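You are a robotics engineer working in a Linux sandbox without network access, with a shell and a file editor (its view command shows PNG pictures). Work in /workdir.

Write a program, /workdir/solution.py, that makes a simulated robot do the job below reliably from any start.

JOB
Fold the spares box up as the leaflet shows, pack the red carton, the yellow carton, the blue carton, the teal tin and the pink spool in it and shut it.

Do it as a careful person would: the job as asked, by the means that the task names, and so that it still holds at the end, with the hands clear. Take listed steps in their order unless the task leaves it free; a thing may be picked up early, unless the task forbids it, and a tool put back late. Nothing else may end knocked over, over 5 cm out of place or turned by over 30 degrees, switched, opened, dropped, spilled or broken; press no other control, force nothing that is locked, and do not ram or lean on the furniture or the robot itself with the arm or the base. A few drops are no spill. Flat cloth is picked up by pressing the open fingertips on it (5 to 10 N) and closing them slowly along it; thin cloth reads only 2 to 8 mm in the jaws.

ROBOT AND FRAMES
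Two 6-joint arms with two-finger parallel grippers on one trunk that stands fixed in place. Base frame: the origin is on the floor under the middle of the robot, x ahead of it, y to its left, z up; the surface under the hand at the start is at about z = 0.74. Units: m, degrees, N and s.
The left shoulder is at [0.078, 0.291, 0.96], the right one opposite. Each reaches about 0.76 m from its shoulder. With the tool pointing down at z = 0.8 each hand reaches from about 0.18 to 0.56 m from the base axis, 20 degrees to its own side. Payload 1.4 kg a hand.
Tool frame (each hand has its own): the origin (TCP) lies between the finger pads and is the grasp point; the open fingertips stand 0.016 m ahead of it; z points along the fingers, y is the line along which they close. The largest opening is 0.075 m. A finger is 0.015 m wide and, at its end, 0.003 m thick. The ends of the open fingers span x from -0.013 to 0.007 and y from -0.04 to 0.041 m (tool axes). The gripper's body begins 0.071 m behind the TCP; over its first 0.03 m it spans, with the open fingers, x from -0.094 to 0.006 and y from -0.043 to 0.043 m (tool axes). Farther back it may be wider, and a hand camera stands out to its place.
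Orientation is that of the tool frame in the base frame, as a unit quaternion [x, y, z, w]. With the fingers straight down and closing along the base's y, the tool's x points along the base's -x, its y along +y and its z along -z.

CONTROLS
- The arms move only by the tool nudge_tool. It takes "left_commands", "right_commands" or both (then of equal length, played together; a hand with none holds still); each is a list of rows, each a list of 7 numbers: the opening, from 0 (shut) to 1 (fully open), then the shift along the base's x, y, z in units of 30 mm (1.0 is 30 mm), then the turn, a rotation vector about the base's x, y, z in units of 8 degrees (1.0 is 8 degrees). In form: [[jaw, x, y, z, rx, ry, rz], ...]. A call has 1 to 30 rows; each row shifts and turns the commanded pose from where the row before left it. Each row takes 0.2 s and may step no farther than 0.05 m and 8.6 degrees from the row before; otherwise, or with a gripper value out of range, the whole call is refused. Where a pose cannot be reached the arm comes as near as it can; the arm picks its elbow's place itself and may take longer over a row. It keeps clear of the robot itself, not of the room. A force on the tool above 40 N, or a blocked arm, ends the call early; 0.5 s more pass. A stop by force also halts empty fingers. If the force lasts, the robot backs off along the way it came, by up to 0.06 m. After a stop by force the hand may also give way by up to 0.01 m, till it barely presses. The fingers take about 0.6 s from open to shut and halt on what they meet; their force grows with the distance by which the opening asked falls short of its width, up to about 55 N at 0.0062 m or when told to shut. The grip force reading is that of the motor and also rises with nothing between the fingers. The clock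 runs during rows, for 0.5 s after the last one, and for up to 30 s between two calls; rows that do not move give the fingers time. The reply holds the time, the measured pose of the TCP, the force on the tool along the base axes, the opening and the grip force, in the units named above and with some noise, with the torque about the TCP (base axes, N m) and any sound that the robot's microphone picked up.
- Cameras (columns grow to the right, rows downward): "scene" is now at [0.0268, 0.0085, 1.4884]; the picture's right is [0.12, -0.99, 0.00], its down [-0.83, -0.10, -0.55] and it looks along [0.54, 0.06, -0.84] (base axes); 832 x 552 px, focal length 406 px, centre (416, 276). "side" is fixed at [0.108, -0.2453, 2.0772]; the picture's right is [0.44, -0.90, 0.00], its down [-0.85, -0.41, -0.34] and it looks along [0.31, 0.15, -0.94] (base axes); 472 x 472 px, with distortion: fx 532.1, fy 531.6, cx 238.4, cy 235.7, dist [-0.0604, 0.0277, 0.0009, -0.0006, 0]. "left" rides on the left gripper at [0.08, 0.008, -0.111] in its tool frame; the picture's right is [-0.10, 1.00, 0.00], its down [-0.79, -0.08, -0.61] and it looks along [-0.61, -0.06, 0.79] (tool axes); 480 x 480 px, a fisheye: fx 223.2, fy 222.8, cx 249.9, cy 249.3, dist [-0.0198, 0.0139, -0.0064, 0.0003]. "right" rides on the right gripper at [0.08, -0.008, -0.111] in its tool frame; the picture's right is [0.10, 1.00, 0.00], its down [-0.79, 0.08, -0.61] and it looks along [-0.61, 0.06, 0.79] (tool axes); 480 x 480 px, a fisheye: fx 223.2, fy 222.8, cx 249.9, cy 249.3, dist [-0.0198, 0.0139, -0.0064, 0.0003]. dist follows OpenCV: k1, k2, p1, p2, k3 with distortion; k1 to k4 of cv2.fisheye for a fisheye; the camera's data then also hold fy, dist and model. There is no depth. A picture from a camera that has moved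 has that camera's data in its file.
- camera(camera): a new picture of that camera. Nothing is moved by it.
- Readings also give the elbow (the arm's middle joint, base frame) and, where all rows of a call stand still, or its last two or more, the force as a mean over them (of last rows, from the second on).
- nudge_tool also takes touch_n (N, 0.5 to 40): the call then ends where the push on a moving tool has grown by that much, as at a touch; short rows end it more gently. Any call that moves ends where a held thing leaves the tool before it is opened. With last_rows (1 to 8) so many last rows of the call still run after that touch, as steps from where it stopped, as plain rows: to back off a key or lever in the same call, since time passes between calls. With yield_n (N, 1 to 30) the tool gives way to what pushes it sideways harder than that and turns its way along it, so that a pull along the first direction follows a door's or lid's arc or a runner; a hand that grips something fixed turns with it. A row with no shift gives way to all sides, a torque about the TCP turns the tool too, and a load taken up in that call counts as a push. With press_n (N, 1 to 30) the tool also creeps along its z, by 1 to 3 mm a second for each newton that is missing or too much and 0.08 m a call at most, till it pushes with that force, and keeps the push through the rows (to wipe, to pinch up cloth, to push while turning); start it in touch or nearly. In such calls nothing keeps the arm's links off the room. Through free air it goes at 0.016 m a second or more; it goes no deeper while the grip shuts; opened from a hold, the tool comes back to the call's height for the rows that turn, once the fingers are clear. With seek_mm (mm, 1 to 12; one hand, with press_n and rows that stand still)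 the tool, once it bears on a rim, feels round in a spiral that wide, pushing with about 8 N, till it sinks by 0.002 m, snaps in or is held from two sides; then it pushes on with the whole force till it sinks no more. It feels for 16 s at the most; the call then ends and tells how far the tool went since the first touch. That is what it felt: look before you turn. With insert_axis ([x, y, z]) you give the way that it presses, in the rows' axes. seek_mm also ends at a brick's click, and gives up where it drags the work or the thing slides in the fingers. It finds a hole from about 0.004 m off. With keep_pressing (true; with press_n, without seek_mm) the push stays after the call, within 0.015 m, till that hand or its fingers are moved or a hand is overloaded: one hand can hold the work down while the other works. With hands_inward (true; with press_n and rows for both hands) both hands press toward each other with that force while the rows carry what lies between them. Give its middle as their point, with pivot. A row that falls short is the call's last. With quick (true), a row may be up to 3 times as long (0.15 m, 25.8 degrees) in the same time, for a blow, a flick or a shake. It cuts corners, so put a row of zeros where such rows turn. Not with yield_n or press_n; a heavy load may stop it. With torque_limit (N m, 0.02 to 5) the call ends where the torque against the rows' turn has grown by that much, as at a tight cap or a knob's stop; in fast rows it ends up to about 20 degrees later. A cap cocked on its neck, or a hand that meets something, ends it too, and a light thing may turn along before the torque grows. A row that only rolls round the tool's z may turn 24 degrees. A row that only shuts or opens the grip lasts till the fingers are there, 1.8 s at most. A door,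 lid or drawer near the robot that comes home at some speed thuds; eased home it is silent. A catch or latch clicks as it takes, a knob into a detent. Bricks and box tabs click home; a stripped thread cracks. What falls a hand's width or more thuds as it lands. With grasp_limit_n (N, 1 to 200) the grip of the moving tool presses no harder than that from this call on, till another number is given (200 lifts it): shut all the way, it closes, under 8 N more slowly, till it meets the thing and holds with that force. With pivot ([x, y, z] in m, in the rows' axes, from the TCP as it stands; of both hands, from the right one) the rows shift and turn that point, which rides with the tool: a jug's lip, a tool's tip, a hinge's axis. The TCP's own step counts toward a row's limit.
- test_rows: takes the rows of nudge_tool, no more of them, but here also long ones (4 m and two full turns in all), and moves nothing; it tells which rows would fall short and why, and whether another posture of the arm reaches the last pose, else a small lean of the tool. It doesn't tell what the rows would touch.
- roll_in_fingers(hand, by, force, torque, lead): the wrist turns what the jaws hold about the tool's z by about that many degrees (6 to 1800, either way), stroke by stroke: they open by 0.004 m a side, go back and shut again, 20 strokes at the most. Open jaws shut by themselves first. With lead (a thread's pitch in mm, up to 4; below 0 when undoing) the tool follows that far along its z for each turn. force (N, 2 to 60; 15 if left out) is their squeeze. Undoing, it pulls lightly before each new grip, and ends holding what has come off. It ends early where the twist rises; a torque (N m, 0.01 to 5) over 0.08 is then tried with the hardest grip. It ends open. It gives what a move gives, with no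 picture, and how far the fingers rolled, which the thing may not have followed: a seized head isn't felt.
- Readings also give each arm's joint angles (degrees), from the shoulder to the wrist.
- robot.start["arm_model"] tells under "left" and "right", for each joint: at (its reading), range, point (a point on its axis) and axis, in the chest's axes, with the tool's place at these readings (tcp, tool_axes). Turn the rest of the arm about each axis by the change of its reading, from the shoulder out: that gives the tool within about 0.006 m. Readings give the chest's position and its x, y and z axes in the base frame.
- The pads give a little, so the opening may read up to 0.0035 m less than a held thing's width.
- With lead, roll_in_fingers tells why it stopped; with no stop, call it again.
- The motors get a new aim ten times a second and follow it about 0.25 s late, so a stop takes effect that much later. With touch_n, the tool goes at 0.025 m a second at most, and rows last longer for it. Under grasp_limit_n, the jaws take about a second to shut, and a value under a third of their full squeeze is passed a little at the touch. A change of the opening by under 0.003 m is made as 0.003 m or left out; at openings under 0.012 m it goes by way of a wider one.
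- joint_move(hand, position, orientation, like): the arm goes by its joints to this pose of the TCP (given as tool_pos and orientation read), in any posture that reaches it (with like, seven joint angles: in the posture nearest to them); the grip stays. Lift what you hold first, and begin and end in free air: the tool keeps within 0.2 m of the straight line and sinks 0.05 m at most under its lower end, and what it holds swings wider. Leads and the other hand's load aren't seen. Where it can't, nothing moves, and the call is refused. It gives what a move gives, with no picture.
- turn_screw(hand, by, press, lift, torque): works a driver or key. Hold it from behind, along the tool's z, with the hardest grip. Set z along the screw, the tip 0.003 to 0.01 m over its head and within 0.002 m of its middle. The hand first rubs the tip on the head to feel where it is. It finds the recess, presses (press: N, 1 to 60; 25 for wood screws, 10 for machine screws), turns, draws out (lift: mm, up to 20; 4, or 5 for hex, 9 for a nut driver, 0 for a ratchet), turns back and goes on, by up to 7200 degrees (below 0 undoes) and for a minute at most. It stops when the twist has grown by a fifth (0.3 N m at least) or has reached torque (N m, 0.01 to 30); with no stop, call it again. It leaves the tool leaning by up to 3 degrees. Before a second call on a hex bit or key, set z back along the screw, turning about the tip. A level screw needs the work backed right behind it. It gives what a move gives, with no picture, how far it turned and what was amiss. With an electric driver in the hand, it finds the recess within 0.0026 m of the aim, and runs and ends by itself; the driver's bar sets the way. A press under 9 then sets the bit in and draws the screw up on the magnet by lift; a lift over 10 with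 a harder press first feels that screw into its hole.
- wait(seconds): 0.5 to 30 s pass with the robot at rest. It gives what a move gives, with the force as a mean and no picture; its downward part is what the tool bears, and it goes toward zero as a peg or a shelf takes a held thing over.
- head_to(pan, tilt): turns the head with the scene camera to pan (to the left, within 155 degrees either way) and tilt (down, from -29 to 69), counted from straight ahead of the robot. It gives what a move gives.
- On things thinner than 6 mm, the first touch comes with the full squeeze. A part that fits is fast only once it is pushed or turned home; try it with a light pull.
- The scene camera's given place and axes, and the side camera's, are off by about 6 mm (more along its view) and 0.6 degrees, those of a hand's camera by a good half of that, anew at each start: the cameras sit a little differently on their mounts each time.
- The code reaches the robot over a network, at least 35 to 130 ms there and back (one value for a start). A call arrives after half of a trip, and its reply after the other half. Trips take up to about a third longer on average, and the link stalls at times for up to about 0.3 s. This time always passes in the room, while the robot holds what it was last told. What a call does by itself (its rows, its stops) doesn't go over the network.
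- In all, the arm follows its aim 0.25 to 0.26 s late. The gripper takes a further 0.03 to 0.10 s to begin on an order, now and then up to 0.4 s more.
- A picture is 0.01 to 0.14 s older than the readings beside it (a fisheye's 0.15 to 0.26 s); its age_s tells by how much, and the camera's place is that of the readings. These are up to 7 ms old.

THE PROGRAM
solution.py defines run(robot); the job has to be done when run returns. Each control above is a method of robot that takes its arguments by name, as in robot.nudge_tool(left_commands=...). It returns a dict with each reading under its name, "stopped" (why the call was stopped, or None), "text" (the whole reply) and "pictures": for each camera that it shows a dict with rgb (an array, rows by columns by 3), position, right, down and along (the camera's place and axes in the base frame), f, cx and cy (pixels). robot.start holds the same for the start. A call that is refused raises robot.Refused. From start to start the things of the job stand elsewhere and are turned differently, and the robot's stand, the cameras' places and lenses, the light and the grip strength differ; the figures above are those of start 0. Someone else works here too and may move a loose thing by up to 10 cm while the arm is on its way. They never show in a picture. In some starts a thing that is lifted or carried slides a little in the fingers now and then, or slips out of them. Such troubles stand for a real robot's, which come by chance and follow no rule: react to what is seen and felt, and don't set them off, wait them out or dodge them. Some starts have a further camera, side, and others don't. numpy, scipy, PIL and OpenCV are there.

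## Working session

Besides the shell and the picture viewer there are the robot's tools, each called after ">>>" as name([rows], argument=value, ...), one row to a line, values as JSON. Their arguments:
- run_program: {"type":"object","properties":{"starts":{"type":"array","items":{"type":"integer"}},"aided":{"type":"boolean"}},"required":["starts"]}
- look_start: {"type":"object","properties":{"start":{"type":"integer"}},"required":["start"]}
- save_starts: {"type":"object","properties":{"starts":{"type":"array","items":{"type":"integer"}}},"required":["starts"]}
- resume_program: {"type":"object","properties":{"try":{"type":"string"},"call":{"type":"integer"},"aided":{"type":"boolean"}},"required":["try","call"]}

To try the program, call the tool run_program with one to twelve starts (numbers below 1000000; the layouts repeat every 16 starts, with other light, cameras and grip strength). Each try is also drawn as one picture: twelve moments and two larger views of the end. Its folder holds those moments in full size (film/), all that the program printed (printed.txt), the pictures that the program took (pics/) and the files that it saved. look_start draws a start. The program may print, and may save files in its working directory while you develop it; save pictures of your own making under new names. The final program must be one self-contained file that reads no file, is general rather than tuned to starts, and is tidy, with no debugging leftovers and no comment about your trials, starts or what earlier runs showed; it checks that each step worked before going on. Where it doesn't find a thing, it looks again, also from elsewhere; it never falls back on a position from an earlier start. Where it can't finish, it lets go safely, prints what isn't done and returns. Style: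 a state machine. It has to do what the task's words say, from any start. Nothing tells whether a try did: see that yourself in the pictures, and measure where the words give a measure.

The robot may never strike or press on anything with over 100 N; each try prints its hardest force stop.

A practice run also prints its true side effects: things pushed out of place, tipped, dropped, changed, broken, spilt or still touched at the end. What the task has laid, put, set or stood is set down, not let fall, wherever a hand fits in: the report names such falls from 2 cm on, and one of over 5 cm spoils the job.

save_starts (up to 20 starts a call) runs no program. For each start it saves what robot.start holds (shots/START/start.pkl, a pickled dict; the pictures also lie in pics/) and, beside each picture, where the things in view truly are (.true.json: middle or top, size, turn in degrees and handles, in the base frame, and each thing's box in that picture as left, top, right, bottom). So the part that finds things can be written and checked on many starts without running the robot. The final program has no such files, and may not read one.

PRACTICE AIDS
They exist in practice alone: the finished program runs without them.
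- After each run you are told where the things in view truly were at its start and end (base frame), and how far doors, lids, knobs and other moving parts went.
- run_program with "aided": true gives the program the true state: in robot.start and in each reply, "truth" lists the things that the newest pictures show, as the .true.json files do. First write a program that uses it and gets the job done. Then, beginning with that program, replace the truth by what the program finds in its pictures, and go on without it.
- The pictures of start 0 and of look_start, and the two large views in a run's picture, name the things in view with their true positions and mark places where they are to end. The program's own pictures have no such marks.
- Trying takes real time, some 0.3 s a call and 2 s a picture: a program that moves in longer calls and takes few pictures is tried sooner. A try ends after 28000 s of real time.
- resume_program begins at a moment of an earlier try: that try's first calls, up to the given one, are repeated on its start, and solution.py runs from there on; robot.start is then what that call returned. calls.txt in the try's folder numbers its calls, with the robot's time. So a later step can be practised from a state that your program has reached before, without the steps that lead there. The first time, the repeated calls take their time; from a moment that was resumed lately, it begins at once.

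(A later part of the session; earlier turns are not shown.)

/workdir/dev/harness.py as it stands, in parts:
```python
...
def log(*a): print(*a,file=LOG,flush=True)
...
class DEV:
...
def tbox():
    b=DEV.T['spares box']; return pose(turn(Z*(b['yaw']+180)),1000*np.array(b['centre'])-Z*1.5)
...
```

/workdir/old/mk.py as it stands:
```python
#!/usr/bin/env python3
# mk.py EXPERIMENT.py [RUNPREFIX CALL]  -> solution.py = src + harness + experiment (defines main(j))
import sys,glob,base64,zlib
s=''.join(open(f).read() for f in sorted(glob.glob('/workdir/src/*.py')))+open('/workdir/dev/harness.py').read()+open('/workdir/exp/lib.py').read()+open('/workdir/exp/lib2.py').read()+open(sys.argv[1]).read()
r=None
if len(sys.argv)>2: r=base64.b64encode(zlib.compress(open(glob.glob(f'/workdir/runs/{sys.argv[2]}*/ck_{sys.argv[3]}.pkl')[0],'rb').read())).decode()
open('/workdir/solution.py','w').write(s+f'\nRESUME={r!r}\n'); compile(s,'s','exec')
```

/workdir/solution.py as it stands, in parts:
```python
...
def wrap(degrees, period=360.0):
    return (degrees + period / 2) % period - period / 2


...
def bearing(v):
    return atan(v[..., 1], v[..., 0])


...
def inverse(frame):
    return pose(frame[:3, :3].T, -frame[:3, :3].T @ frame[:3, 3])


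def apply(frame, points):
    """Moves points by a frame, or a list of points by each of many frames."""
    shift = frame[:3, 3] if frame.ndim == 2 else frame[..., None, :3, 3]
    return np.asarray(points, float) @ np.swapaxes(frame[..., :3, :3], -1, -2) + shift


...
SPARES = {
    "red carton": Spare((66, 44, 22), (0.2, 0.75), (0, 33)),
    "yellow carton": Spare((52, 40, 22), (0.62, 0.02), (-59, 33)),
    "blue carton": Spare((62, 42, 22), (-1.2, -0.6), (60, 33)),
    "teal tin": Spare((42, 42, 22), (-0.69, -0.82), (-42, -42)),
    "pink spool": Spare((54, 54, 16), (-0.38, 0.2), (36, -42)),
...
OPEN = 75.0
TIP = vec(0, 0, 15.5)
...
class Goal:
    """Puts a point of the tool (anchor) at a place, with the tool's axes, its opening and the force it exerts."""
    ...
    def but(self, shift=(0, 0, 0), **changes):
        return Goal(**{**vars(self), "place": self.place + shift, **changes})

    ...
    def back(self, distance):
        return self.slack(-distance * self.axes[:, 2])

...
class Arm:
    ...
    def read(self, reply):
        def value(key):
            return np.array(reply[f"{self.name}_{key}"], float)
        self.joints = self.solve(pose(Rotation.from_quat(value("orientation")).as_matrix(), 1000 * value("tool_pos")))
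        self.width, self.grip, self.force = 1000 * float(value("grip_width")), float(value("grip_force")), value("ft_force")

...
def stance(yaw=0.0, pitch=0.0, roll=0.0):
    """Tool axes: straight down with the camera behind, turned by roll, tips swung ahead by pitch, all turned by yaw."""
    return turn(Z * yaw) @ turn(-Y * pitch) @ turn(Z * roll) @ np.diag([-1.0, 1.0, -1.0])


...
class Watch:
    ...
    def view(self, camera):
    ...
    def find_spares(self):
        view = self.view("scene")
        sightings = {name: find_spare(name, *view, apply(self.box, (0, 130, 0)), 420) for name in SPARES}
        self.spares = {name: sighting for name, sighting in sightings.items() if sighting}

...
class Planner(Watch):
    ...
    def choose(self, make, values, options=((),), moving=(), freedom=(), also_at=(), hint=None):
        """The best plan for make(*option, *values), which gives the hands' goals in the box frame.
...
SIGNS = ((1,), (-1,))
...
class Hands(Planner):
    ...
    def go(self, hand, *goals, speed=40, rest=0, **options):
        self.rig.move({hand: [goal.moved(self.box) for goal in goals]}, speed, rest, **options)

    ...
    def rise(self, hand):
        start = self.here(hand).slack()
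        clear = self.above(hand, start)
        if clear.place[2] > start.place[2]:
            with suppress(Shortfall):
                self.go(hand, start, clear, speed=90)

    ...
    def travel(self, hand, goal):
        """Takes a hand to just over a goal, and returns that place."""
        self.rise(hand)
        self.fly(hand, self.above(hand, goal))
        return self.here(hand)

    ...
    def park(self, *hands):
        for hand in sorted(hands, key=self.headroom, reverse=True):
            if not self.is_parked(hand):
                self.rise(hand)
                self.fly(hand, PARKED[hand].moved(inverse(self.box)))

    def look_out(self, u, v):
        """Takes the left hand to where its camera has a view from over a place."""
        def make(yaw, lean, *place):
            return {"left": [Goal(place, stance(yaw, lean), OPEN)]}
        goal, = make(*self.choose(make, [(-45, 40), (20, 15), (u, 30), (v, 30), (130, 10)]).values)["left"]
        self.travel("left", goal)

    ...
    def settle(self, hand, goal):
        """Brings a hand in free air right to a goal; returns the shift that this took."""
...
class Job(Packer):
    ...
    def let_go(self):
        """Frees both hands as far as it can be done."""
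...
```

```bash
cd /workdir
cat src/h_plan.py; cat mk.py; ls dev | tr '\n' ' '
```

```text
# ---------------------------------------------------------------- choosing postures and routes

DECK_EDGE, DECK_TOP, SHOULDER_RADIUS, SHOULDER_TOP = 169.0, 875.0, 62.0, 1050.0
KEEP_OUT = 140.0  # the robot lets no arm be aimed nearer to its foot
RIMS = [np.vstack([np.linspace(a, b, 1 + int(np.linalg.norm(b - a) / 40), endpoint=False)
                   for a, b in zip(panel.outline, np.roll(panel.outline, -1, axis=0))]) for panel in PANELS.values()]


def excess(value):
    return np.maximum(value, 0)


def body_gap(points, foot=90):
    """How far points are from the robot's deck, its shoulders and a radius about the feet of its arms."""
    x, y, z = np.moveaxis(points, -1, 0)
    radius = np.hypot(x - 60, np.abs(y) - 300)
    out = np.array([np.minimum(np.maximum(x - DECK_EDGE, np.abs(y) - 436), radius - foot), radius - SHOULDER_RADIUS])
    up = np.array([z - DECK_TOP, z - SHOULDER_TOP])
    return (np.hypot(excess(out), excess(up)) - np.sqrt(excess(-out) * excess(-up))).min(0)


def block_gap(points, blocks):
    """How far points are from the nearest of some blocks, each a frame with its least and greatest corner."""
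    gap = np.full(points.shape[:-1], 999.0)
    for frame, least, greatest in blocks:
        local = apply(inverse(frame), points)
        out = np.maximum(least - local, local - greatest)
        gap = np.minimum(gap, np.sqrt((excess(out) ** 2).sum(-1)) + np.minimum(out.max(-1), 0))
    return gap


def arm_gap(left, right):
    return (np.linalg.norm(left[:, :, None] - right[:, None], axis=-1) - RADII - RADII[:, None]).min((1, 2))


def descend(residuals, x):
    """Damped Gauss-Newton steps toward the least sum of squares."""
    misfit = residuals(x)
    for _ in range(25):
        slopes = np.array([(residuals(x + step) - misfit) / 0.01 for step in 0.01 * np.eye(len(x))])
        tries = [x] + [x - share * np.linalg.solve(slopes @ slopes.T + damping * np.eye(len(x)), slopes @ misfit)
                       for damping, share in ((0.1, 1), (1, 0.5), (10, 1), (10, 0.25), (200, 1), (200, 0.1), (4000, 1))]
        before = misfit @ misfit
        x, misfit = min(((each, residuals(each)) for each in tries), key=lambda pair: pair[1] @ pair[1])
        if misfit @ misfit > 0.99 * before - 0.03:
            break
    return x


class Plan:
    def __init__(self, values, box, cost, fault):
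        self.values, self.box, self.cost, self.fault = values, box, cost, fault


class Planner(Watch):
    """Chooses how the hands stand for a step, where the box should lie for it, and ways through the air."""

    def __init__(self, robot):
        super().__init__(robot)
        self.packed = []

    def raised_panels(self, moving=()):
        frames = panel_frames(self.angles)
        return [(frames[name], vec(*panel.corners.min(0), 0), vec(*panel.corners.max(0), CARD)) for name, panel in PANELS.items()
                if name not in family(moving) and apply(frames[name], panel.outline)[:, 2].max() > 12]

    def spare_blocks(self, but):
        return [(seen.frame, -vec(*seen.size[:2] / 2, 99), seen.size * (0.5, 0.5, 1))
                for name, seen in self.spares.items() if name not in but]

    def hand_faults(self, paths, box, panels, spares):
        """By how much the hands' goals come too near the joints' limits, the robot, the table and what is on it."""
        faults, balls, caution = {}, [], 7 * min(self.rig.shortfalls, 4)
        for hand in filter(paths.get, HANDS):
            arm, goals = self.arms[hand], [goal.moved(box) for goal in paths[hand]]
            joints, aims = arm.postures(goals)
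            openings = [goal.opening for goal in goals]
            true, aimed = arm.balls(joints, openings, arm.errors), arm.balls(aims, openings, 0 * arm.errors)
            balls.append((true, aimed))
            over = arm.joints_for(goals[0].but(Z * excess(TABLE_Z + 75 - goals[0].place[2])).tool)
            gap = np.min([block_gap(apply(inverse(box), true), panels), block_gap(true, spares), self.table.gap(true)], axis=0) - RADII
            faults.update({
                (hand, "over"): excess([6 - room(over)]),
                (hand, "joints"): excess(9 + caution / 5 - np.minimum(room(joints), room(aims) + 4)),
                (hand, "nod"): 1.5 * excess(joints[:, 3] + arm.errors[3] + 6 - NOD_STOP),
                (hand, "give"): 0.1 * excess(np.linalg.norm(aimed[:, -1] - true[:, -1], axis=1) - 0.8 * FARTHEST_AIM),
                (hand, "body"): 0.5 * excess(np.maximum(12 - body_gap(true), 15 + caution - body_gap(aimed, KEEP_OUT)) + RADII).max(1),
                (hand, "table"): 0.5 * excess(TABLE_Z + 18 - (true[..., 2] - RADII)[:, :-10].min(1)),
                (hand, "things"): 0.5 * excess(np.maximum(14 - gap[:, :-10].min(1), 5 - gap[:, -10:].min(1)))})
        for kind, (left, right) in enumerate(zip(*balls)) if len(balls) == 2 else ():
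            faults["arms", kind] = 0.25 * excess(32 + caution - arm_gap(left, right))
        faults["edge"] = 0.5 * excess(self.table.edge + 18 - apply(box, paths.get("on table", [(0, 0, 0)]))[:, 0])
        return faults

    def box_faults(self, way, rim, rising, margin):
        """By how much the box, at the end of a way or on it, comes too near the robot, the table's ends and other things."""
        points, (x, y, _) = apply(way, rim), apply(way[-1], [(0, 60, 0), (0, -90, 0), (0, 0, 0)]).T
        gaps = vec(x.min() - self.table.edge - 78, self.table.left - 90 - y.max(), y[2] - self.table.right)
        around = np.min([np.where(rising, body_gap(points), 99), self.table.gap(points),
                         block_gap(points, self.spare_blocks(self.packed)) - 12], axis=0).min(1)
        return 0.8 * excess(np.r_[margin - gaps, margin - around[-1], -around[:-1]])

    def choose(self, make, values, options=((),), moving=(), freedom=(), also_at=(), hint=None):
        """The best plan for make(*option, *values), which gives the hands' goals in the box frame.

        Each value is given as (usual, leeway), and so are the box's x, y and yaw in freedom if it may be moved.
        The search begins at the hint, an earlier plan, if there is one.
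        """
        home, count = self.box, len(values)
        usual, leeway = np.array([*values, *freedom], float).T
        panels, frames = self.raised_panels(moving), panel_frames(self.angles)
        spares = self.spare_blocks([*moving, *self.packed] if freedom or also_at else moving)
        rim = np.vstack([apply(frames[name], points) for name, points in zip(NAMES, RIMS)])
        rising = (rim[:, 2] > 12) | np.repeat([name in family(moving) for name in NAMES], [len(points) for points in RIMS])

        def residuals(x, option):
            chosen = usual + leeway * x
            self.box = slid(pose(position=Z * TABLE_Z), *chosen[count:]) if freedom else home
            paths = make(*option, *chosen[:count])
            faults = [fault for box in (self.box, *also_at) for fault in self.hand_faults(paths, box, panels, spares).values()]
            if not also_at:
                faults.append(self.box_faults(slide(home, self.box, 4 if freedom else 1), rim, rising, 10 * bool(freedom)))
            return np.concatenate([x, x ** 3 / 4, [paths.get("toll", 0)], *faults])

        def size(start):
            return np.linalg.norm(residuals(*start))
        random, plans = np.random.default_rng(0), []
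        spread = np.r_[np.full(count, 0.6), np.full(len(freedom), 0.9)]
        draws = [0 * spread, *random.normal(0, spread, (70 if freedom else 12, len(spread)))]
        ranked = sorted((sorted(((x, option) for x in draws), key=size) for option in options), key=lambda starts: size(starts[0]))
        starts = [starts[rank] for rank in range(8) for starts in ranked[:6]][:16 if freedom else 8]
        if hint:
            starts.insert(0, ((hint.values[-count:] - usual) / leeway, hint.values[:-count]))
        for x, option in starts:
            x = descend(lambda x: residuals(x, option), x)
            misfit = residuals(x, option)
            plans.append(Plan((*option, *(usual + leeway * x)[:count]), self.box, misfit @ misfit / 2, misfit[2 * len(x) + 1:].max()))
            if min(plan.cost for plan in plans) < 0.6 * len(plans):
                break
        self.box = home
        return min(plans, key=lambda plan: plan.cost)

    def margins(self, hand, joints, opening):
        """By how much postures of an arm are clear enough for a flight, in each of several respects."""
        arm, mate, openings = self.arms[hand], self.arms[other(hand)], np.full(len(joints), opening)
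        true, aimed, panels = arm.balls(joints, openings, arm.errors), arm.balls(joints, openings, 0 * arm.errors), self.raised_panels()
        gaps = [body_gap(aimed, KEEP_OUT) - 15, self.table.gap(true) - 14,
                block_gap(apply(inverse(self.box), true), panels) - 14, true[..., 2] - TABLE_Z - (66 if panels else 40)]
        apart = np.minimum(arm_gap(true, mate.balls(mate.joints[None], [mate.width], mate.errors)),
                           arm_gap(aimed, mate.balls(mate.aim[None], [mate.width], 0 * mate.errors)))
        return np.array([*(gaps - RADII).min(-1), 3 * (room(joints) - 3), 2 * (apart - 30)])

    def leeway(self, hand, goal):
        """By how much a hand at a goal in the box frame is clear enough for a flight."""
        return self.margins(hand, self.arms[hand].posture(goal.moved(self.box))[None], goal.opening).min()

    def above(self, hand, goal):
        """The lowest place straight over a goal from which the hand can fly."""
        goals = [goal.slack(Z * lift) for lift in range(0, 130, 6)]
        joints = self.arms[hand].postures([each.moved(self.box) for each in goals])[0]
        return goals[(np.minimum(self.margins(hand, joints, goal.opening).min(0), 5) - np.arange(len(goals))).argmax()]

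    def route(self, hand, goal):
        """Goals in the base frame by way of which an arm's joints get clear to a goal."""
        arm, random = self.arms[hand], np.random.default_rng(self.rig.shortfalls)
        straight, opening = np.linspace(arm.aim, arm.posture(goal), 4), max(goal.opening, arm.width)
        ends = np.minimum(self.margins(hand, straight[[0, -1]], opening) - 3, 0)
        needed = ends @ [np.interp(np.arange(36), (2, 14), (1, 0)), np.interp(np.arange(36), (21, 33), (0, 1))]
        best, shortfall = straight, np.full(36, np.inf)
        for attempt in range(250):
            way = best + random.normal(0, random.uniform(2, 18), (4, 6)) * vec(0, 1, 1, 0)[:, None] * (attempt > 0)
            joints = np.vstack([np.linspace(a, b, 12) for a, b in zip(way, way[1:])])
            short = excess(needed - self.margins(hand, joints, opening)).max(0)
            if short @ short < shortfall @ shortfall:
                best, shortfall = way, short
            if shortfall.max() < 2:
                break
        if shortfall.max() > 16:
            raise Cramped(f"no free way for the {hand} hand")
        tools = arm.true_tool(best[1:3], arm.errors)
        return [Goal(apply(tool, TIP), tool[:3, :3], goal.opening) for tool in tools] + [goal]


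#!/usr/bin/env python3
# mk.py final | mk.py [stop=HANDLER[:N]] [split=FUNC[+LINE],..] [RUN:START:CALL ...]  -> solution.py
import sys,glob,base64,zlib,pickle
a=sys.argv[1:]
s=''.join(open(f).read() for f in sorted(glob.glob('/workdir/src/*.py')))
if a!=['final']:
    stop=a.pop(0)[5:] if a and a[0].startswith('stop=') else None
    split=a.pop(0)[6:].split(',') if a and a[0].startswith('split=') else ()
    cks=[pickle.load(open('/workdir/runs/%03d_start%d/ck_%d.pkl'%tuple(map(int,x.split(':'))),'rb')) for x in a]
    r=base64.b64encode(zlib.compress(pickle.dumps(cks))).decode() if a else None
    s+=open('/workdir/dev/harness.py').read()+f'\nSTOP={stop!r}\nRESUME={r!r}\nSPLIT={split!r}\n'
open('/workdir/solution.py','w').write(s); compile(s,'s','exec')
allev.py cal37.pkl calcv.py cam.py camerr.py ed.py ends.py ev1.py fake.py fakeall.sh harness.py kin.py learn.py lk.py mkset.py mont.py off.py short.py show1.py shutev.py shutset.pkl shutset.py shutvw.py sol_old.py sweeps.py vis.py vl.py wing1.py wings.py worst.py 
```

```bash
cd /workdir && cat dev/harness.py 2>/dev/null | cut -c1-200; sed -n '/def arrange/,/^    def [a-z_]*(.*):$/p' src/i_moves.py | head -40; sed -n '/^class Goal/,/^class Arm/p' src/e_arm.py | head -40
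```

```text
# ================= development harness
import pickle, base64, zlib, traceback, sys, time
np.set_printoptions(precision=1,suppress=True,linewidth=200)
LOG=open('log.txt','w')
def log(*a): print(*a,file=LOG,flush=True)
TN={'right side':'near side','left side':'far side','right front ear':'near front ear','left front ear':'far front ear','right back ear':'near back ear','left back ear':'far back ear','front wall':'fr
AB={'near side':'Sn','far side':'Sf','near front ear':'FEn','far front ear':'FEf','near back ear':'BEn','far back ear':'BEf','front':'FW','top':'WT','inner':'IW','back':'BW','lid':'L','near wing':'Wn'
SPLIT=()
class DEV:
    n=0; T={}; cur={}; job=None; t=0; looks=[]; npic=0; said={}; seen=Counter(); calls=[]
class Halt(BaseException): pass
def I(v): return '['+' '.join(x if isinstance(x,str) else '%d'%round(float(x)) for x in v)+']'
def tangles(T=None): return {TN[k[11:]]:t['now'] for k,t in (DEV.T if T is None else T).items() if 'now' in t}
def tbox():
    b=DEV.T['spares box']; return pose(turn(Z*(b['yaw']+180)),1000*np.array(b['centre'])-Z*1.5)
def truth(all=False):
    if 'spares box' not in DEV.T: return ''
    d={AB[n]:'%.0f'%a for n,a in tangles().items()}; b=DEV.T['spares box']
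    d['box']=I([*tbox()[:2,3],wrap(b['yaw']+180)])+(' tilt%d'%b['tilt'] if b['tilt'] else '')
    s=' '.join(f'{k}={v}' for k,v in d.items() if v not in('0','-0') and (all or DEV.said.get(k)!=v)); DEV.said=d; return s
def infer(c):
    b=c.get('spares box') or DEV.T.get('spares box'); p='spares box '
    if not b or b['tilt']>1: return
    B=inverse(pose(turn(Z*(b['yaw']+180)),1000*np.array(b['centre'])))
    obs=[(apply(B,1000*np.array(c[p+n][k]))[1:],L) for n,k,L in (('lid flap','pivot',172),('lid','centre',86),('left lid wing','centre',89),('right lid wing','centre',89)) if p+n in c and ('wing' not 
    if not obs or (p+'lid' in c and p+'back wall' in c): return
    def f(x): return np.r_[np.concatenate([o-vec(-91.5-49.5*cos(x[0])-L*cos(x.sum()),49.5*sin(x[0])+L*sin(x.sum())) for o,L in obs]),[10*(v-c[p+n]['now']) for v,n in zip(x,('back wall','lid')) if p+n 
    for v,n in zip(least_squares(f,[50,40]).x,('back wall','lid')):
        if obs[0][0][1]>30: c.setdefault(p+n,dict(now=v,guess=True))
def patch(cls):
    def deco(f):
        old=getattr(cls,f.__name__); setattr(cls,f.__name__,lambda self,*a,**k:f(self,lambda *b,**c:old(self,*b,**c),*a,**k))
    return deco
@patch(Rig)
def call(self,old,control,**kw):
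    DEV.n+=1; r=old(control,**kw); DEV.t=r.get('time_s',DEV.t)
    if 'truth' in r: DEV.cur={t['name']:t for t in r['truth']}; infer(DEV.cur); DEV.T.update(DEV.cur)
    if control=='camera': DEV.npic+=1
    else:
        ex=[l[:170] for l in r['text'].split('\n') if l and not l.startswith(('time_s','left_','right_','chest','head','left joints','right joints','stops so'))]
        if ex: log('!',DEV.n,ex)
        DEV.calls.append((DEV.n,control,kw,{k:v for k,v in r.items() if k not in('pictures','truth')}))
    return r
@patch(Rig)
def picture(self,old,camera):
    p=old(camera); p.index=DEV.npic-1; return p
@patch(Hands)
def go(self,old,hand,*goals,**k):
    f=sys._getframe(2)
    if f'{f.f_code.co_name}+{f.f_lineno-f.f_code.co_firstlineno}' in SPLIT or f.f_code.co_name in SPLIT:
        for g in goals[:-1]:
            old(hand,g,**{**k,'rest':0}); a=self.arms[hand]; log('     .',hand[0].upper()+I(g.place),'off'+I(self.off(hand,g)),'F'+I(a.force@self.box[:3,:3]),'w%.1f'%a.width,truth())
        goals=goals[-1:]
    try: old(hand,*goals,**k)
    finally:
        a=self.arms[hand]; log('   ',DEV.n,f'{f.f_code.co_name}+{f.f_lineno-f.f_code.co_firstlineno}',hand[0].upper()+I(goals[-1].place),'off'+I(self.off(hand,goals[-1])),'F'+I(a.force@self.box[:3,:3]
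@patch(Hands)
def go_both(self,old,l,r,**k):
    f=sys._getframe(2)
    try: old(l,r,**k)
    finally: log('   ',DEV.n,f'{f.f_code.co_name}+{f.f_lineno-f.f_code.co_firstlineno}',*(h[0].upper()+I(g.place)+'off'+I(self.off(h,g))+'F'+I(self.arms[h].force@self.box[:3,:3]) for h,g in zip(HANDS,
@patch(Watch)
def fit(self,old,views,*a,**k):
    DEV.fit=old(views,*a,**k); DEV.fits+=1
    if DEV.fits==1: DEV.views=[(p.index,c) for p,c in views]
    return DEV.fit
@patch(Watch)
def look(self,old,hand_views=(),guesses=({},),slack=5,held=False):
    before,ang,t=self.box,dict(self.angles),time.process_time(); DEV.fits=0; DEV.fit=None
    try: old(hand_views,guesses,slack,held)
    finally:
        if DEV.fit:
            ta=tangles(); d=inverse(before)@self.box; e=''
            if DEV.T: e=inverse(tbox())@self.box; e='err'+I([*(self.box-tbox())[:2,3],bearing(e[:3,0])])
            DEV.looks.append(dict(n=DEV.n,views=DEV.views,box=before,angles=ang,guesses=list(guesses),slack=slack,T=dict(DEV.T),cur=tangles(DEV.cur),after=self.box))
            log('#' if len(guesses)>1 else '   ',DEV.n,'look',len(DEV.looks)-1,DEV.fit.matched,'%.2f'%DEV.fit.share,'d'+I([*d[:2,3],bearing(d[:3,0])]),e,' '.join('%s %.0f(%.0f)'%(AB[n],self.angles[n],
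@patch(Planner)
def hand_faults(self,old,*a):
    DEV.faults=old(*a); return DEV.faults
_Plan=Plan
class Plan(_Plan):
    def __init__(self,*a):
        super().__init__(*a); self.faults={''.join(map(str,k))[:1]+str(k[1]) if isinstance(k,tuple) else k:round(float(v.max())) for k,v in DEV.faults.items() if v.max()>1.5}
@patch(Planner)
def choose(self,old,make,*a,**k):
    t=time.process_time(); p=old(make,*a,**k); free=len(a)>3
    line=' '.join(map(str,(make.__qualname__.split('.')[-3 if '.' in make.__qualname__ else 0],*(a[2][:1] if len(a)>2 else ()),'%.1f/%.0f'%(p.cost,p.fault),I(p.values),'at',I([*p.box[:2,3],bearing(p.b
    if not free: DEV.plan=line
    log('    plan','free'*free,line,'%.0fs'%(time.process_time()-t)); return p
@patch(Hands)
def arrange(self,old,*a,**k):
    n=DEV.n
    try: return old(*a,**k)
    finally: log('=',DEV.plan,'moved'*(DEV.n>n))
@patch(Hands)
def calibrate(self,old,hand,seed):
    ok=old(hand,seed); log('#',DEV.n,'cal',hand,ok,DEV.cal,self.arms[hand].errors); return ok
@patch(Arm)
def calibrate(self,old,views,marks):
    r=old(views,marks); DEV.cal=len(views),round(r,2); return r
_find_spare=find_spare
def find_spare(name,picture,*a):
    s=_find_spare(name,picture,*a); j=DEV.job; t=DEV.T.get(name); e=''
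    if s and t:
        l=inverse(j.box)@s.frame; e='err'+I([*(l[:3,3]-apply(inverse(tbox()),1000*np.array(t['centre'])))[:2],0 if SPARES[name].round else wrap(bearing(l[:3,0])-t['yaw']+bearing(tbox()[:3,0]),180)])
    log('    spare',picture.index,'hand'*picture.fisheye,name,s and (I(apply(inverse(j.box),s.frame[:3,3])[:2])+' %.2f h%d'%(s.match,s.size[2])),e); return s
def plain(o):
    if isinstance(o,State): return ('#state',o.name)
    if isinstance(o,(Goal,Arm,Table,Sighting)): return ('#obj',type(o).__name__,plain(vars(o)))
    if type(o) is dict: return {k:plain(v) for k,v in o.items()}
    if type(o) is tuple: return tuple(map(plain,o))
    if isinstance(o,np.ndarray) and o.size>9999: return ('#big',np.int16(o[::2,::2]*8))
    return o
def unplain(o):
    if isinstance(o,tuple) and o and isinstance(o[0],str):
        if o[0]=='#state': return State[o[1]]
        if o[0]=='#big': return ndimage.map_coordinates(o[1]/8,np.indices(Table.SIZE)/2,order=1,mode='nearest')
        if o[0]=='#obj': x=object.__new__(globals()[o[1]]); vars(x).update(unplain(o[2])); return x
    if type(o) is dict: return {k:unplain(v) for k,v in o.items()}
    if type(o) is tuple: return tuple(map(unplain,o))
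    return o
def checkpoint(j):
    pickle.dump(dict(n=DEV.n,t=DEV.t,T=DEV.T,job=plain({k:v for k,v in vars(j).items() if k not in('rig','turns')}),rig={k:v for k,v in vars(j.rig).items() if k not in('robot','arms')}),open(f'ck_{DEV
def restore(s,robot):
    j=object.__new__(Job); vars(j).update(unplain(s['job'])); j.rig=object.__new__(Rig); vars(j.rig).update(s['rig'],shortfalls=0,robot=robot,arms=j.arms); DEV.n=s['n']; DEV.T=s['T']; DEV.job=j; j.tur
def wrap_state(name):
    old=getattr(Job,name)
    def new(self):
        if name!='recover' and DEV.n!=getattr(DEV,'ck',-1): checkpoint(self); DEV.ck=DEV.n
        log('@',DEV.n,name,'t=%.0f'%DEV.t)
        DEV.seen[name]+=1
        if any(x in(name,f'{name}:{DEV.seen[name]}') for x in (STOP or '').split(',')): raise Halt
        try: return old(self)
        except Trouble as e:
            log('# TROUBLE',e,'<'.join(f.name for f in traceback.extract_tb(e.__traceback__)[:1:-1] if f.name!='<lambda>')); raise
    setattr(Job,name,new)
for name in 'survey calibrate_arms sides ears front_wall inner_wall tabs lid wings flap pack shut recover'.split(): wrap_state(name)
def run(robot):
    def unlike(s): return sum(np.abs(np.subtract(t['centre'],s['T'][t['name']].get('centre',t['centre']))).sum() for t in robot.start['truth'] if t['name'] in s['T'] and 'centre' in t) if 'truth' in r
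    j=DEV.job=restore(min(pickle.loads(zlib.decompress(base64.b64decode(RESUME))),key=unlike),robot) if RESUME else Job(robot)
    try: j.run()
    except Halt: pass
    except Exception as e: log('# CRASH',' < '.join(f'{f.name}:{f.lineno}' for f in traceback.extract_tb(e.__traceback__)[:0:-1]),repr(e))
    log('# END',DEV.n,'t=%.0f'%DEV.t,'cpu %.0f'%time.process_time(),j.stage.name,truth(True))
    pickle.dump(DEV.looks,open('looks.pkl','wb')); pickle.dump(DEV.calls,open('calls.pkl','wb'))
    def arrange(self, make, values, options=((),), moving=(), tolerance=10):
        """Plans a step, and first moves the box if the hands can then do it better. Returns the plan's values."""
        options = list(options)
        plan = self.choose(make, values, options, moving)
        for gain in (3, 6, 12):
            if plan.cost < gain:
                break
            (x, y), yaw = (self.box[:2, 3] + WORK_SPOT) / 2, bearing(self.box[:3, 0])
            better = self.choose(make, values, options, moving, [(x, 80), (y, 80), (yaw / 2, 30) if self.walls() else (yaw, 0.01)])
            if better.cost > 0.85 * plan.cost - gain or better.fault > tolerance:
                break
            self.review(self.carry(better.box) if self.walls() else self.drag(better.box), slack=14)
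            if self.packed:
                self.find_spares()
            plan = self.choose(make, values, options, moving, hint=better)
        if plan.fault > tolerance:
            raise Cramped("the hands find no room for the next step")
        return plan.values

    def viewpoints(self, hand, count, seed):
class Goal:
    """Puts a point of the tool (anchor) at a place, with the tool's axes, its opening and the force it exerts."""

    def __init__(self, place, axes, opening=0.0, anchor=TIP, force=(0, 0, 0)):
        self.place, self.axes, self.opening = np.array(place, float), axes, float(opening)
        self.anchor, self.force = np.array(anchor, float), np.array(force, float)

    @property
    def tool(self):
        return pose(self.axes, self.place - self.axes @ self.anchor)

    def but(self, shift=(0, 0, 0), **changes):
        return Goal(**{**vars(self), "place": self.place + shift, **changes})

    def slack(self, shift=(0, 0, 0), **changes):
        return self.but(shift, force=(0, 0, 0), **changes)

    def back(self, distance):
        return self.slack(-distance * self.axes[:, 2])

    def moved(self, frame):
        rotation = frame[:3, :3]
        return self.but(place=apply(frame, self.place), axes=rotation @ self.axes, force=rotation @ self.force)

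    def toward(self, other, share):
        def mix(a, b):
            return a + (b - a) * share
        axes = turn(rotvec(other.axes @ self.axes.T) * share) @ self.axes
        return Goal(mix(self.place, other.place), axes, mix(self.opening, other.opening),
                    mix(self.anchor, other.anchor), mix(self.force, other.force))


class Arm:
```

```bash
cd /workdir && cat > dev/tumble.py <<'E'

# ================= dev: turn spares over by hand, to get pictures of their other faces
SHOTS=[]
def shoot(j,cam):
    p,c=j.view(cam); SHOTS.append(dict(index=p.index,cam=cam,camera=c,box=j.box,T=dict(DEV.T),picture=dict(vars(p),tones=None))); pickle.dump(SHOTS,open('shots.pkl','wb'))
def tumble(j,name,yaw,width,new_h,leans):
    j.view('scene'); c=apply(inverse(tbox()),1000*np.array(DEV.T[name]['centre']))
    if yaw is None: yaw=bearing(c-apply(inverse(j.box),j.arms['left'].base))
    a=Goal(c+Z*1,stance(yaw,leans[0]),min(width+22,OPEN),anchor=TIP-Z*6); b=a.but(place=(*c[:2],new_h/2+2),axes=stance(yaw,leans[1]))
    try:
        j.travel('left',a); s=j.settle('left',a.but(Z*(c[2]+18))); j.go('left',a.but(s),speed=50,rest=1); j.go('left',a.but(s,opening=0),rest=4,grasp_limit_n=12)
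        j.go('left',a.but(Z*45,opening=0),b.but(Z*30,opening=0),speed=70); s=j.settle('left',b.but(Z*20,opening=0)); j.go('left',b.but(s,opening=0),rest=2)
        j.go('left',b.but(s),rest=3); j.go('left',b.but(s).back(50),speed=60); j.rise('left')
    except Trouble as e: log('# tumble',name,e); j.let_go()
    return yaw
def along(j,name):
    t=DEV.T[name]; c=apply(inverse(tbox()),1000*np.array(t['centre'])); r=bearing(c-apply(inverse(j.box),j.arms['left'].base))
    return r+wrap(t['yaw']-bearing(tbox()[:3,0])-r,180)
def gallery(j):
    j.park('left'); shoot(j,'scene')
    for u,v in ((0,250),(-120,180)): j.look_out(u,v); shoot(j,'left')
    for name in ('teal tin','pink spool'):
        c=apply(inverse(tbox()),1000*np.array(DEV.T[name]['centre'])); g=Goal((*c[:2],2*c[2]+18),stance(bearing(c-apply(inverse(j.box),j.arms['left'].base)),15),OPEN)
        j.travel('left',g.but(Z*20)); j.go('left',g,speed=70,rest=2); shoot(j,'left'); j.go('left',g.but(Z*20),speed=70)
    log('# T',{n:(DEV.T[n]['centre'],DEV.T[n]['yaw'],DEV.T[n]['tilt']) for n in SPARES})
def experiment(j):
    gallery(j)
    y={n:tumble(j,n,None,w,w,(-38,47)) for n,w in (('teal tin',42),('pink spool',54))}
    gallery(j)
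    for n,w,h in (('teal tin',42,22),('pink spool',54,16)): tumble(j,n,y[n],w,h+12,(-42,33))
    gallery(j); j.park('left'); raise Halt
E
./mk.py; cat dev/tumble.py >> solution.py; echo "Job.sides=experiment" >> solution.py; python3 -c "compile(open('solution.py').read(),'s','exec')"; grep -n "^TIP\|^OPEN\|TIP =" src/*.py
```

```text
src/e_arm.py:3:OPEN = 75.0
src/e_arm.py:4:TIP = vec(0, 0, 15.5)
```

>>> run_program(starts=[74,67,60], aided=true)

```text
start 74: the program ran to its end; ended at 211 s after 125 calls; force stops 0; side effects: sp tape was dropped, not set down; pink spool was let fall 11 cm into its place; picture: runs/103_start74/film.png
truly, at the start (base frame, m): spares box middle [0.389, -0.111, 0.741], turned 166.0 degrees; red carton middle [0.27, 0.18, 0.751], turned -78.0 degrees; spares box inside top [0.389, -0.113, 0.743], turned 166.0 degrees; yellow carton middle [0.358, 0.161, 0.751], turned -92.0 degrees; blue carton middle [0.455, 0.184, 0.751], turned -76.0 degrees; teal tin middle [0.292, 0.279, 0.751], turned -118.0 degrees; pink spool middle [0.375, 0.255, 0.748], turned -81.0 degrees; spares box right side middle [0.267, -0.08, 0.741], turned to 0.0 degrees (shut 90.0, open 0.0); spares box right front ear middle [0.296, 0.033, 0.741], turned to -0.0 degrees (shut 90.0, open 0.0); spares box front wall middle [0.418, 0.001, 0.741], turned to -0.0 degrees (shut 90.0, open 0.0); spares box wall top middle [0.425, 0.028, 0.741], turned to -0.0 degrees (shut 90.0, open 0.0); spares box right back ear middle [0.238, -0.193, 0.741], turned to 0.0 degrees (shut 90.0, open 0.0); spares box inner wall middle [0.431, 0.055, 0.741], turned to 0.0 degrees (shut 90.0, open 0.0); spares box back wall middle [0.36, -0.224, 0.741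], turned to -0.0 degrees (shut 90.0, open 0.0); spares box left side middle [0.511, -0.142, 0.741], turned to 0.0 degrees (shut 90.0, open 0.0); spares box left front ear middle [0.54, -0.029, 0.741], turned to -0.0 degrees (shut 90.0, open 0.0)
truly, at the end (base frame, m): spares box middle [0.389, -0.111, 0.741], turned 166.0 degrees; red carton middle [0.27, 0.18, 0.751], turned -78.0 degrees; spares box inside top [0.389, -0.113, 0.743], turned 166.0 degrees; yellow carton middle [0.358, 0.161, 0.751], turned -92.0 degrees; blue carton middle [0.455, 0.184, 0.751], turned -76.0 degrees; teal tin middle [0.285, 0.272, 0.761], turned -95.0 degrees; pink spool middle [0.35, 0.27, 0.748], turned -80.0 degrees; spares box lid flap middle [0.307, -0.435, 0.741], turned to 0.0 degrees (shut 90.0, open 0.0); spares box lid middle [0.333, -0.332, 0.741], turned to 0.0 degrees (shut 90.0, open 0.0); spares box right lid wing middle [0.22, -0.306, 0.741], turned to 0.0 degrees (shut 90.0, open 0.0); spares box left lid wing middle [0.445, -0.363, 0.741], turned to 0.0 degrees (shut 90.0, open 0.0); spares box back wall middle [0.36, -0.224, 0.741], turned to -0.0 degrees (shut 90.0, open 0.0); spares box right back ear middle [0.238, -0.193, 0.741], turned to 0.0 degrees (shut 90.0, open 0.0)
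truly, parts that move: spares box right side turns from 90 (shut) to 0 (open) degrees: 0 at the start, 0 to 0 on the way, 0 at the end; spares box right front ear turns from 90 (shut) to 0 (open) degrees: -0 at the start, -0 to -0 on the way, -0 at the end; spares box front wall turns from 90 (shut) to 0 (open) degrees: -0 at the start, -0 to -0 on the way, -0 at the end; spares box wall top turns from 90 (shut) to 0 (open) degrees: -0 at the start, -0 to -0 on the way, -0 at the end; spares box right back ear turns from 90 (shut) to 0 (open) degrees: 0 at the start, 0 to 0 on the way, 0 at the end; spares box inner wall turns from 90 (shut) to 0 (open) degrees: 0 at the start, 0 to 0 on the way, 0 at the end; spares box back wall turns from 90 (shut) to 0 (open) degrees: -0 at the start, -0 to -0 on the way, -0 at the end; spares box left side turns from 90 (shut) to 0 (open) degrees: 0 at the start, 0 to 0 on the way, 0 at the end

start 67: the program ran to its end; ended at 172 s after 106 calls; force stops 0; side effects: none; picture: runs/103_start67/film.png
truly, at the start (base frame, m): spares box middle [0.398, -0.148, 0.741], turned 167.0 degrees; red carton middle [0.271, 0.108, 0.751], turned -90.0 degrees; spares box inside top [0.398, -0.149, 0.743], turned 167.0 degrees; yellow carton middle [0.364, 0.141, 0.751], turned -80.0 degrees; blue carton middle [0.513, 0.09, 0.751], turned -108.0 degrees; teal tin middle [0.359, 0.225, 0.751], turned -117.0 degrees; pink spool middle [0.44, 0.189, 0.748], turned -122.0 degrees; spares box right side middle [0.275, -0.118, 0.741], turned to 0.0 degrees (shut 90.0, open 0.0); spares box inner wall middle [0.438, 0.019, 0.741], turned to 0.0 degrees (shut 90.0, open 0.0); spares box right back ear middle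 [0.249, -0.231, 0.741], turned to 0.0 degrees (shut 90.0, open 0.0); spares box right front ear middle [0.303, -0.004, 0.741], turned to -0.0 degrees (shut 90.0, open 0.0); spares box wall top middle [0.432, -0.007, 0.741], turned to -0.0 degrees (shut 90.0, open 0.0); spares box back wall middle [0.371, -0.261, 0.741], turned to -0.0 degrees (shut 90.0, open 0.0); spares box front wall middle [0.425, -0.034, 0.741], turned to -0.0 degrees (shut 90.0, open 0.0); spares box left side middle [0.521, -0.177, 0.741], turned to 0.0 degrees (shut 90.0, open 0.0); spares box right lid wing middle [0.231, -0.345, 0.741], turned to 0.0 degrees (shut 90.0, open 0.0)
truly, at the end (base frame, m): spares box middle [0.398, -0.148, 0.741], turned 167.0 degrees; red carton middle [0.271, 0.108, 0.751], turned -90.0 degrees; spares box inside top [0.398, -0.149, 0.743], turned 167.0 degrees; yellow carton middle [0.364, 0.141, 0.751], turned -80.0 degrees; blue carton middle [0.513, 0.09, 0.751], turned -108.0 degrees; teal tin middle [0.359, 0.225, 0.751], turned -117.0 degrees; pink spool middle [0.44, 0.189, 0.748], turned -122.0 degrees; spares box lid flap middle [0.32, -0.472, 0.741], turned to 0.0 degrees (shut 90.0, open 0.0); spares box right lid wing middle [0.231, -0.345, 0.741], turned to 0.0 degrees (shut 90.0, open 0.0); spares box lid middle [0.345, -0.369, 0.741], turned to 0.0 degrees (shut 90.0, open 0.0); spares box left lid wing middle [0.457, -0.399, 0.741], turned to 0.0 degrees (shut 90.0, open 0.0); spares box right back ear middle [0.249, -0.231, 0.741], turned to 0.0 degrees (shut 90.0, open 0.0); spares box back wall middle [0.371, -0.261, 0.741], turned to -0.0 degrees (shut 90.0, open 0.0); spares box left back ear middle [0.494, -0.289, 0.741], turned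 to 0.0 degrees (shut 90.0, open 0.0)
truly, parts that move: spares box right side turns from 90 (shut) to 0 (open) degrees: 0 at the start, 0 to 0 on the way, 0 at the end; spares box inner wall turns from 90 (shut) to 0 (open) degrees: 0 at the start, 0 to 0 on the way, 0 at the end; spares box right back ear turns from 90 (shut) to 0 (open) degrees: 0 at the start, 0 to 0 on the way, 0 at the end; spares box right front ear turns from 90 (shut) to 0 (open) degrees: -0 at the start, -0 to -0 on the way, -0 at the end; spares box wall top turns from 90 (shut) to 0 (open) degrees: -0 at the start, -0 to -0 on the way, -0 at the end; spares box back wall turns from 90 (shut) to 0 (open) degrees: -0 at the start, -0 to -0 on the way, -0 at the end; spares box front wall turns from 90 (shut) to 0 (open) degrees: -0 at the start, -0 to -0 on the way, -0 at the end; spares box left side turns from 90 (shut) to 0 (open) degrees: 0 at the start, 0 to 0 on the way, 0 at the end

start 60: the program ran to its end; ended at 176 s after 106 calls; force stops 0; side effects: none; picture: runs/103_start60/film.png
truly, at the start (base frame, m): spares box middle [0.499, -0.279, 0.741], turned 164.0 degrees; red carton middle [0.364, -0.008, 0.751], turned -109.0 degrees; spares box inside top [0.499, -0.28, 0.743], turned 164.0 degrees; yellow carton middle [0.509, 0.046, 0.751], turned -110.0 degrees; blue carton middle [0.609, -0.011, 0.751], turned -81.0 degrees; teal tin middle [0.421, 0.096, 0.751], turned -119.0 degrees; pink spool middle [0.546, 0.124, 0.748], turned -99.0 degrees; spares box right side middle [0.378, -0.245, 0.741], turned to 0.0 degrees (shut 90.0, open 0.0); spares box right front ear middle [0.409, -0.131, 0.741], turned to -0.0 degrees (shut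 90.0, open 0.0); spares box right back ear middle [0.347, -0.356, 0.741], turned to 0.0 degrees (shut 90.0, open 0.0); spares box front wall middle [0.53, -0.167, 0.741], turned to -0.0 degrees (shut 90.0, open 0.0); spares box wall top middle [0.538, -0.14, 0.741], turned to -0.0 degrees (shut 90.0, open 0.0); spares box inner wall middle [0.545, -0.113, 0.741], turned to 0.0 degrees (shut 90.0, open 0.0); spares box back wall middle [0.468, -0.391, 0.741], turned to -0.0 degrees (shut 90.0, open 0.0); spares box right lid wing middle [0.325, -0.469, 0.741], turned to 0.0 degrees (shut 90.0, open 0.0); spares box lid middle [0.438, -0.497, 0.741], turned to 0.0 degrees (shut 90.0, open 0.0)
truly, at the end (base frame, m): spares box middle [0.499, -0.279, 0.741], turned 164.0 degrees; red carton middle [0.364, -0.008, 0.751], turned -109.0 degrees; spares box inside top [0.499, -0.28, 0.743], turned 164.0 degrees; yellow carton middle [0.509, 0.046, 0.751], turned -110.0 degrees; blue carton middle [0.609, -0.011, 0.751], turned -81.0 degrees; teal tin middle [0.421, 0.096, 0.751], turned -119.0 degrees; pink spool middle [0.546, 0.124, 0.748], turned -99.0 degrees; spares box right lid wing middle [0.325, -0.469, 0.741], turned to 0.0 degrees (shut 90.0, open 0.0); spares box lid flap middle [0.409, -0.6, 0.741], turned to 0.0 degrees (shut 90.0, open 0.0); spares box lid middle [0.438, -0.497, 0.741], turned to 0.0 degrees (shut 90.0, open 0.0); spares box right back ear middle [0.347, -0.356, 0.741], turned to 0.0 degrees (shut 90.0, open 0.0); spares box back wall middle [0.468, -0.391, 0.741], turned to -0.0 degrees (shut 90.0, open 0.0); spares box left lid wing middle [0.549, -0.532, 0.741], turned to 0.0 degrees (shut 90.0, open 0.0); spares box right side middle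 [0.378, -0.245, 0.741], turned to 0.0 degrees (shut 90.0, open 0.0)
truly, parts that move: spares box right side turns from 90 (shut) to 0 (open) degrees: 0 at the start, 0 to 0 on the way, 0 at the end; spares box right front ear turns from 90 (shut) to 0 (open) degrees: -0 at the start, -0 to -0 on the way, -0 at the end; spares box right back ear turns from 90 (shut) to 0 (open) degrees: 0 at the start, 0 to 0 on the way, 0 at the end; spares box front wall turns from 90 (shut) to 0 (open) degrees: -0 at the start, -0 to -0 on the way, -0 at the end; spares box wall top turns from 90 (shut) to 0 (open) degrees: -0 at the start, -0 to -0 on the way, -0 at the end; spares box inner wall turns from 90 (shut) to 0 (open) degrees: 0 at the start, 0 to 0 on the way, 0 at the end; spares box back wall turns from 90 (shut) to 0 (open) degrees: -0 at the start, -0 to -0 on the way, -0 at the end; spares box right lid wing turns from 90 (shut) to 0 (open) degrees: 0 at the start, 0 to 0 on the way, 0 at the end
```

```bash
cd /workdir && for s in 67 60; do grep "^#" runs/103_start$s/log.txt | grep -v "# T\| cal " | cut -c1-150; done; grep "tumble\|^# T\|^!" runs/103_start74/log.txt | sed "s/{'red.*'teal/teal/" | cut -c1-150 | head -50
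```

```text
# tumble teal tin the left hand can't reach its place
# tumble pink spool the left hand can't reach its place
# tumble teal tin the left hand can't reach its place
# tumble pink spool the left hand can't reach its place
# END 106 t=172 cpu 17 SIDES box=[398 -148 -13]
# tumble teal tin the left hand can't reach its place
# tumble pink spool the left hand can't reach its place
# tumble teal tin the left hand can't reach its place
# tumble pink spool the left hand can't reach its place
# END 106 t=176 cpu 21 SIDES box=[499 -279 -16]
# T teal tin': ([0.292, 0.279, 0.751], -118.0, 0), 'pink spool': ([0.375, 0.255, 0.748], -81.0, 0)}
    74 tumble+5 L[-188 355 12] off[0 0 5] F[1 0 3] w64.2 g0 
    75 tumble+5 L[-188 355 12] off[0 -2 6] F[1 0 3] w41.4 g15 
! 77 ["left hand out of reach, approached as far as the arm can: row 13 (row 13: the arm would meet the robot's body; short by 0.006 m and 3.0 degrees
    77 tumble+6 L[-188 355 53] off[-3 0 0] F[0 0 -1] w41.4 g15 
# tumble teal tin a hand fell short of its way
# tumble pink spool the left hand can't reach its place
# T teal tin': ([0.285, 0.278, 0.761], -95.0, 90), 'pink spool': ([0.373, 0.264, 0.748], -80.0, 0)}
    101 tumble+5 L[-195 352 22] off[-1 0 0] F[0 -1 0] w63.9 g0 
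    102 tumble+5 L[-195 352 22] off[0 0 0] F[0 1 0] w44.7 g8 
    104 tumble+6 L[-195 352 49] off[0 1 2] F[1 2 -1] w44.7 g8 
! 105 ["left hand out of reach, approached as far as the arm can: row 1 (row 1: the arm would meet the robot's body; short by 0.007 m and 1.0 degrees)
# tumble teal tin a hand fell short of its way
# tumble pink spool the left hand can't reach its place
# T teal tin': ([0.285, 0.272, 0.761], -95.0, 90), 'pink spool': ([0.35, 0.27, 0.748], -80.0, 0)}
```

```bash
cd /workdir && python3 - <<'E'
s=open('dev/tumble.py').read()
old=s[s.index("    if yaw is None: yaw=bearing"):s.index("    try:\n        j.travel")]
new='''    reach=bearing(c-apply(inverse(j.box),j.arms['left'].base))
    def ab(sign,yaw,mid):
        a=Goal(c+Z*1,stance(yaw,mid-sign*leans/2),min(width+22,OPEN),anchor=TIP-Z*3); return a,a.but(place=(*c[:2],new_h/2+2),axes=stance(yaw,mid+sign*leans/2))
    def make(*v):
        a,b=ab(*v); return {'left':[a,a.but(Z*45),b.but(Z*30),b]}
    j.find_spares()
    p=min((j.choose(make,[y,(0,8)],o,[name]) for y,o in ([((reach+d,30),SIGNS) for d in (-80,80)] if yaw is None else [((yaw[1],.01),[(yaw[0],)])])),key=lambda p:p.cost)
    a,b=ab(*p.values); yaw=p.values
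'''
s=s.replace(old,new).replace("(-38,47)","86").replace("(-42,33)","55").replace("h+12","h+18")
open('dev/tumble.py','w').write(s)
E
./mk.py; cat dev/tumble.py >> solution.py; echo "Job.sides=experiment" >> solution.py; python3 -c "compile(open('solution.py').read(),'s','exec')"
```

```text
(no output)
```

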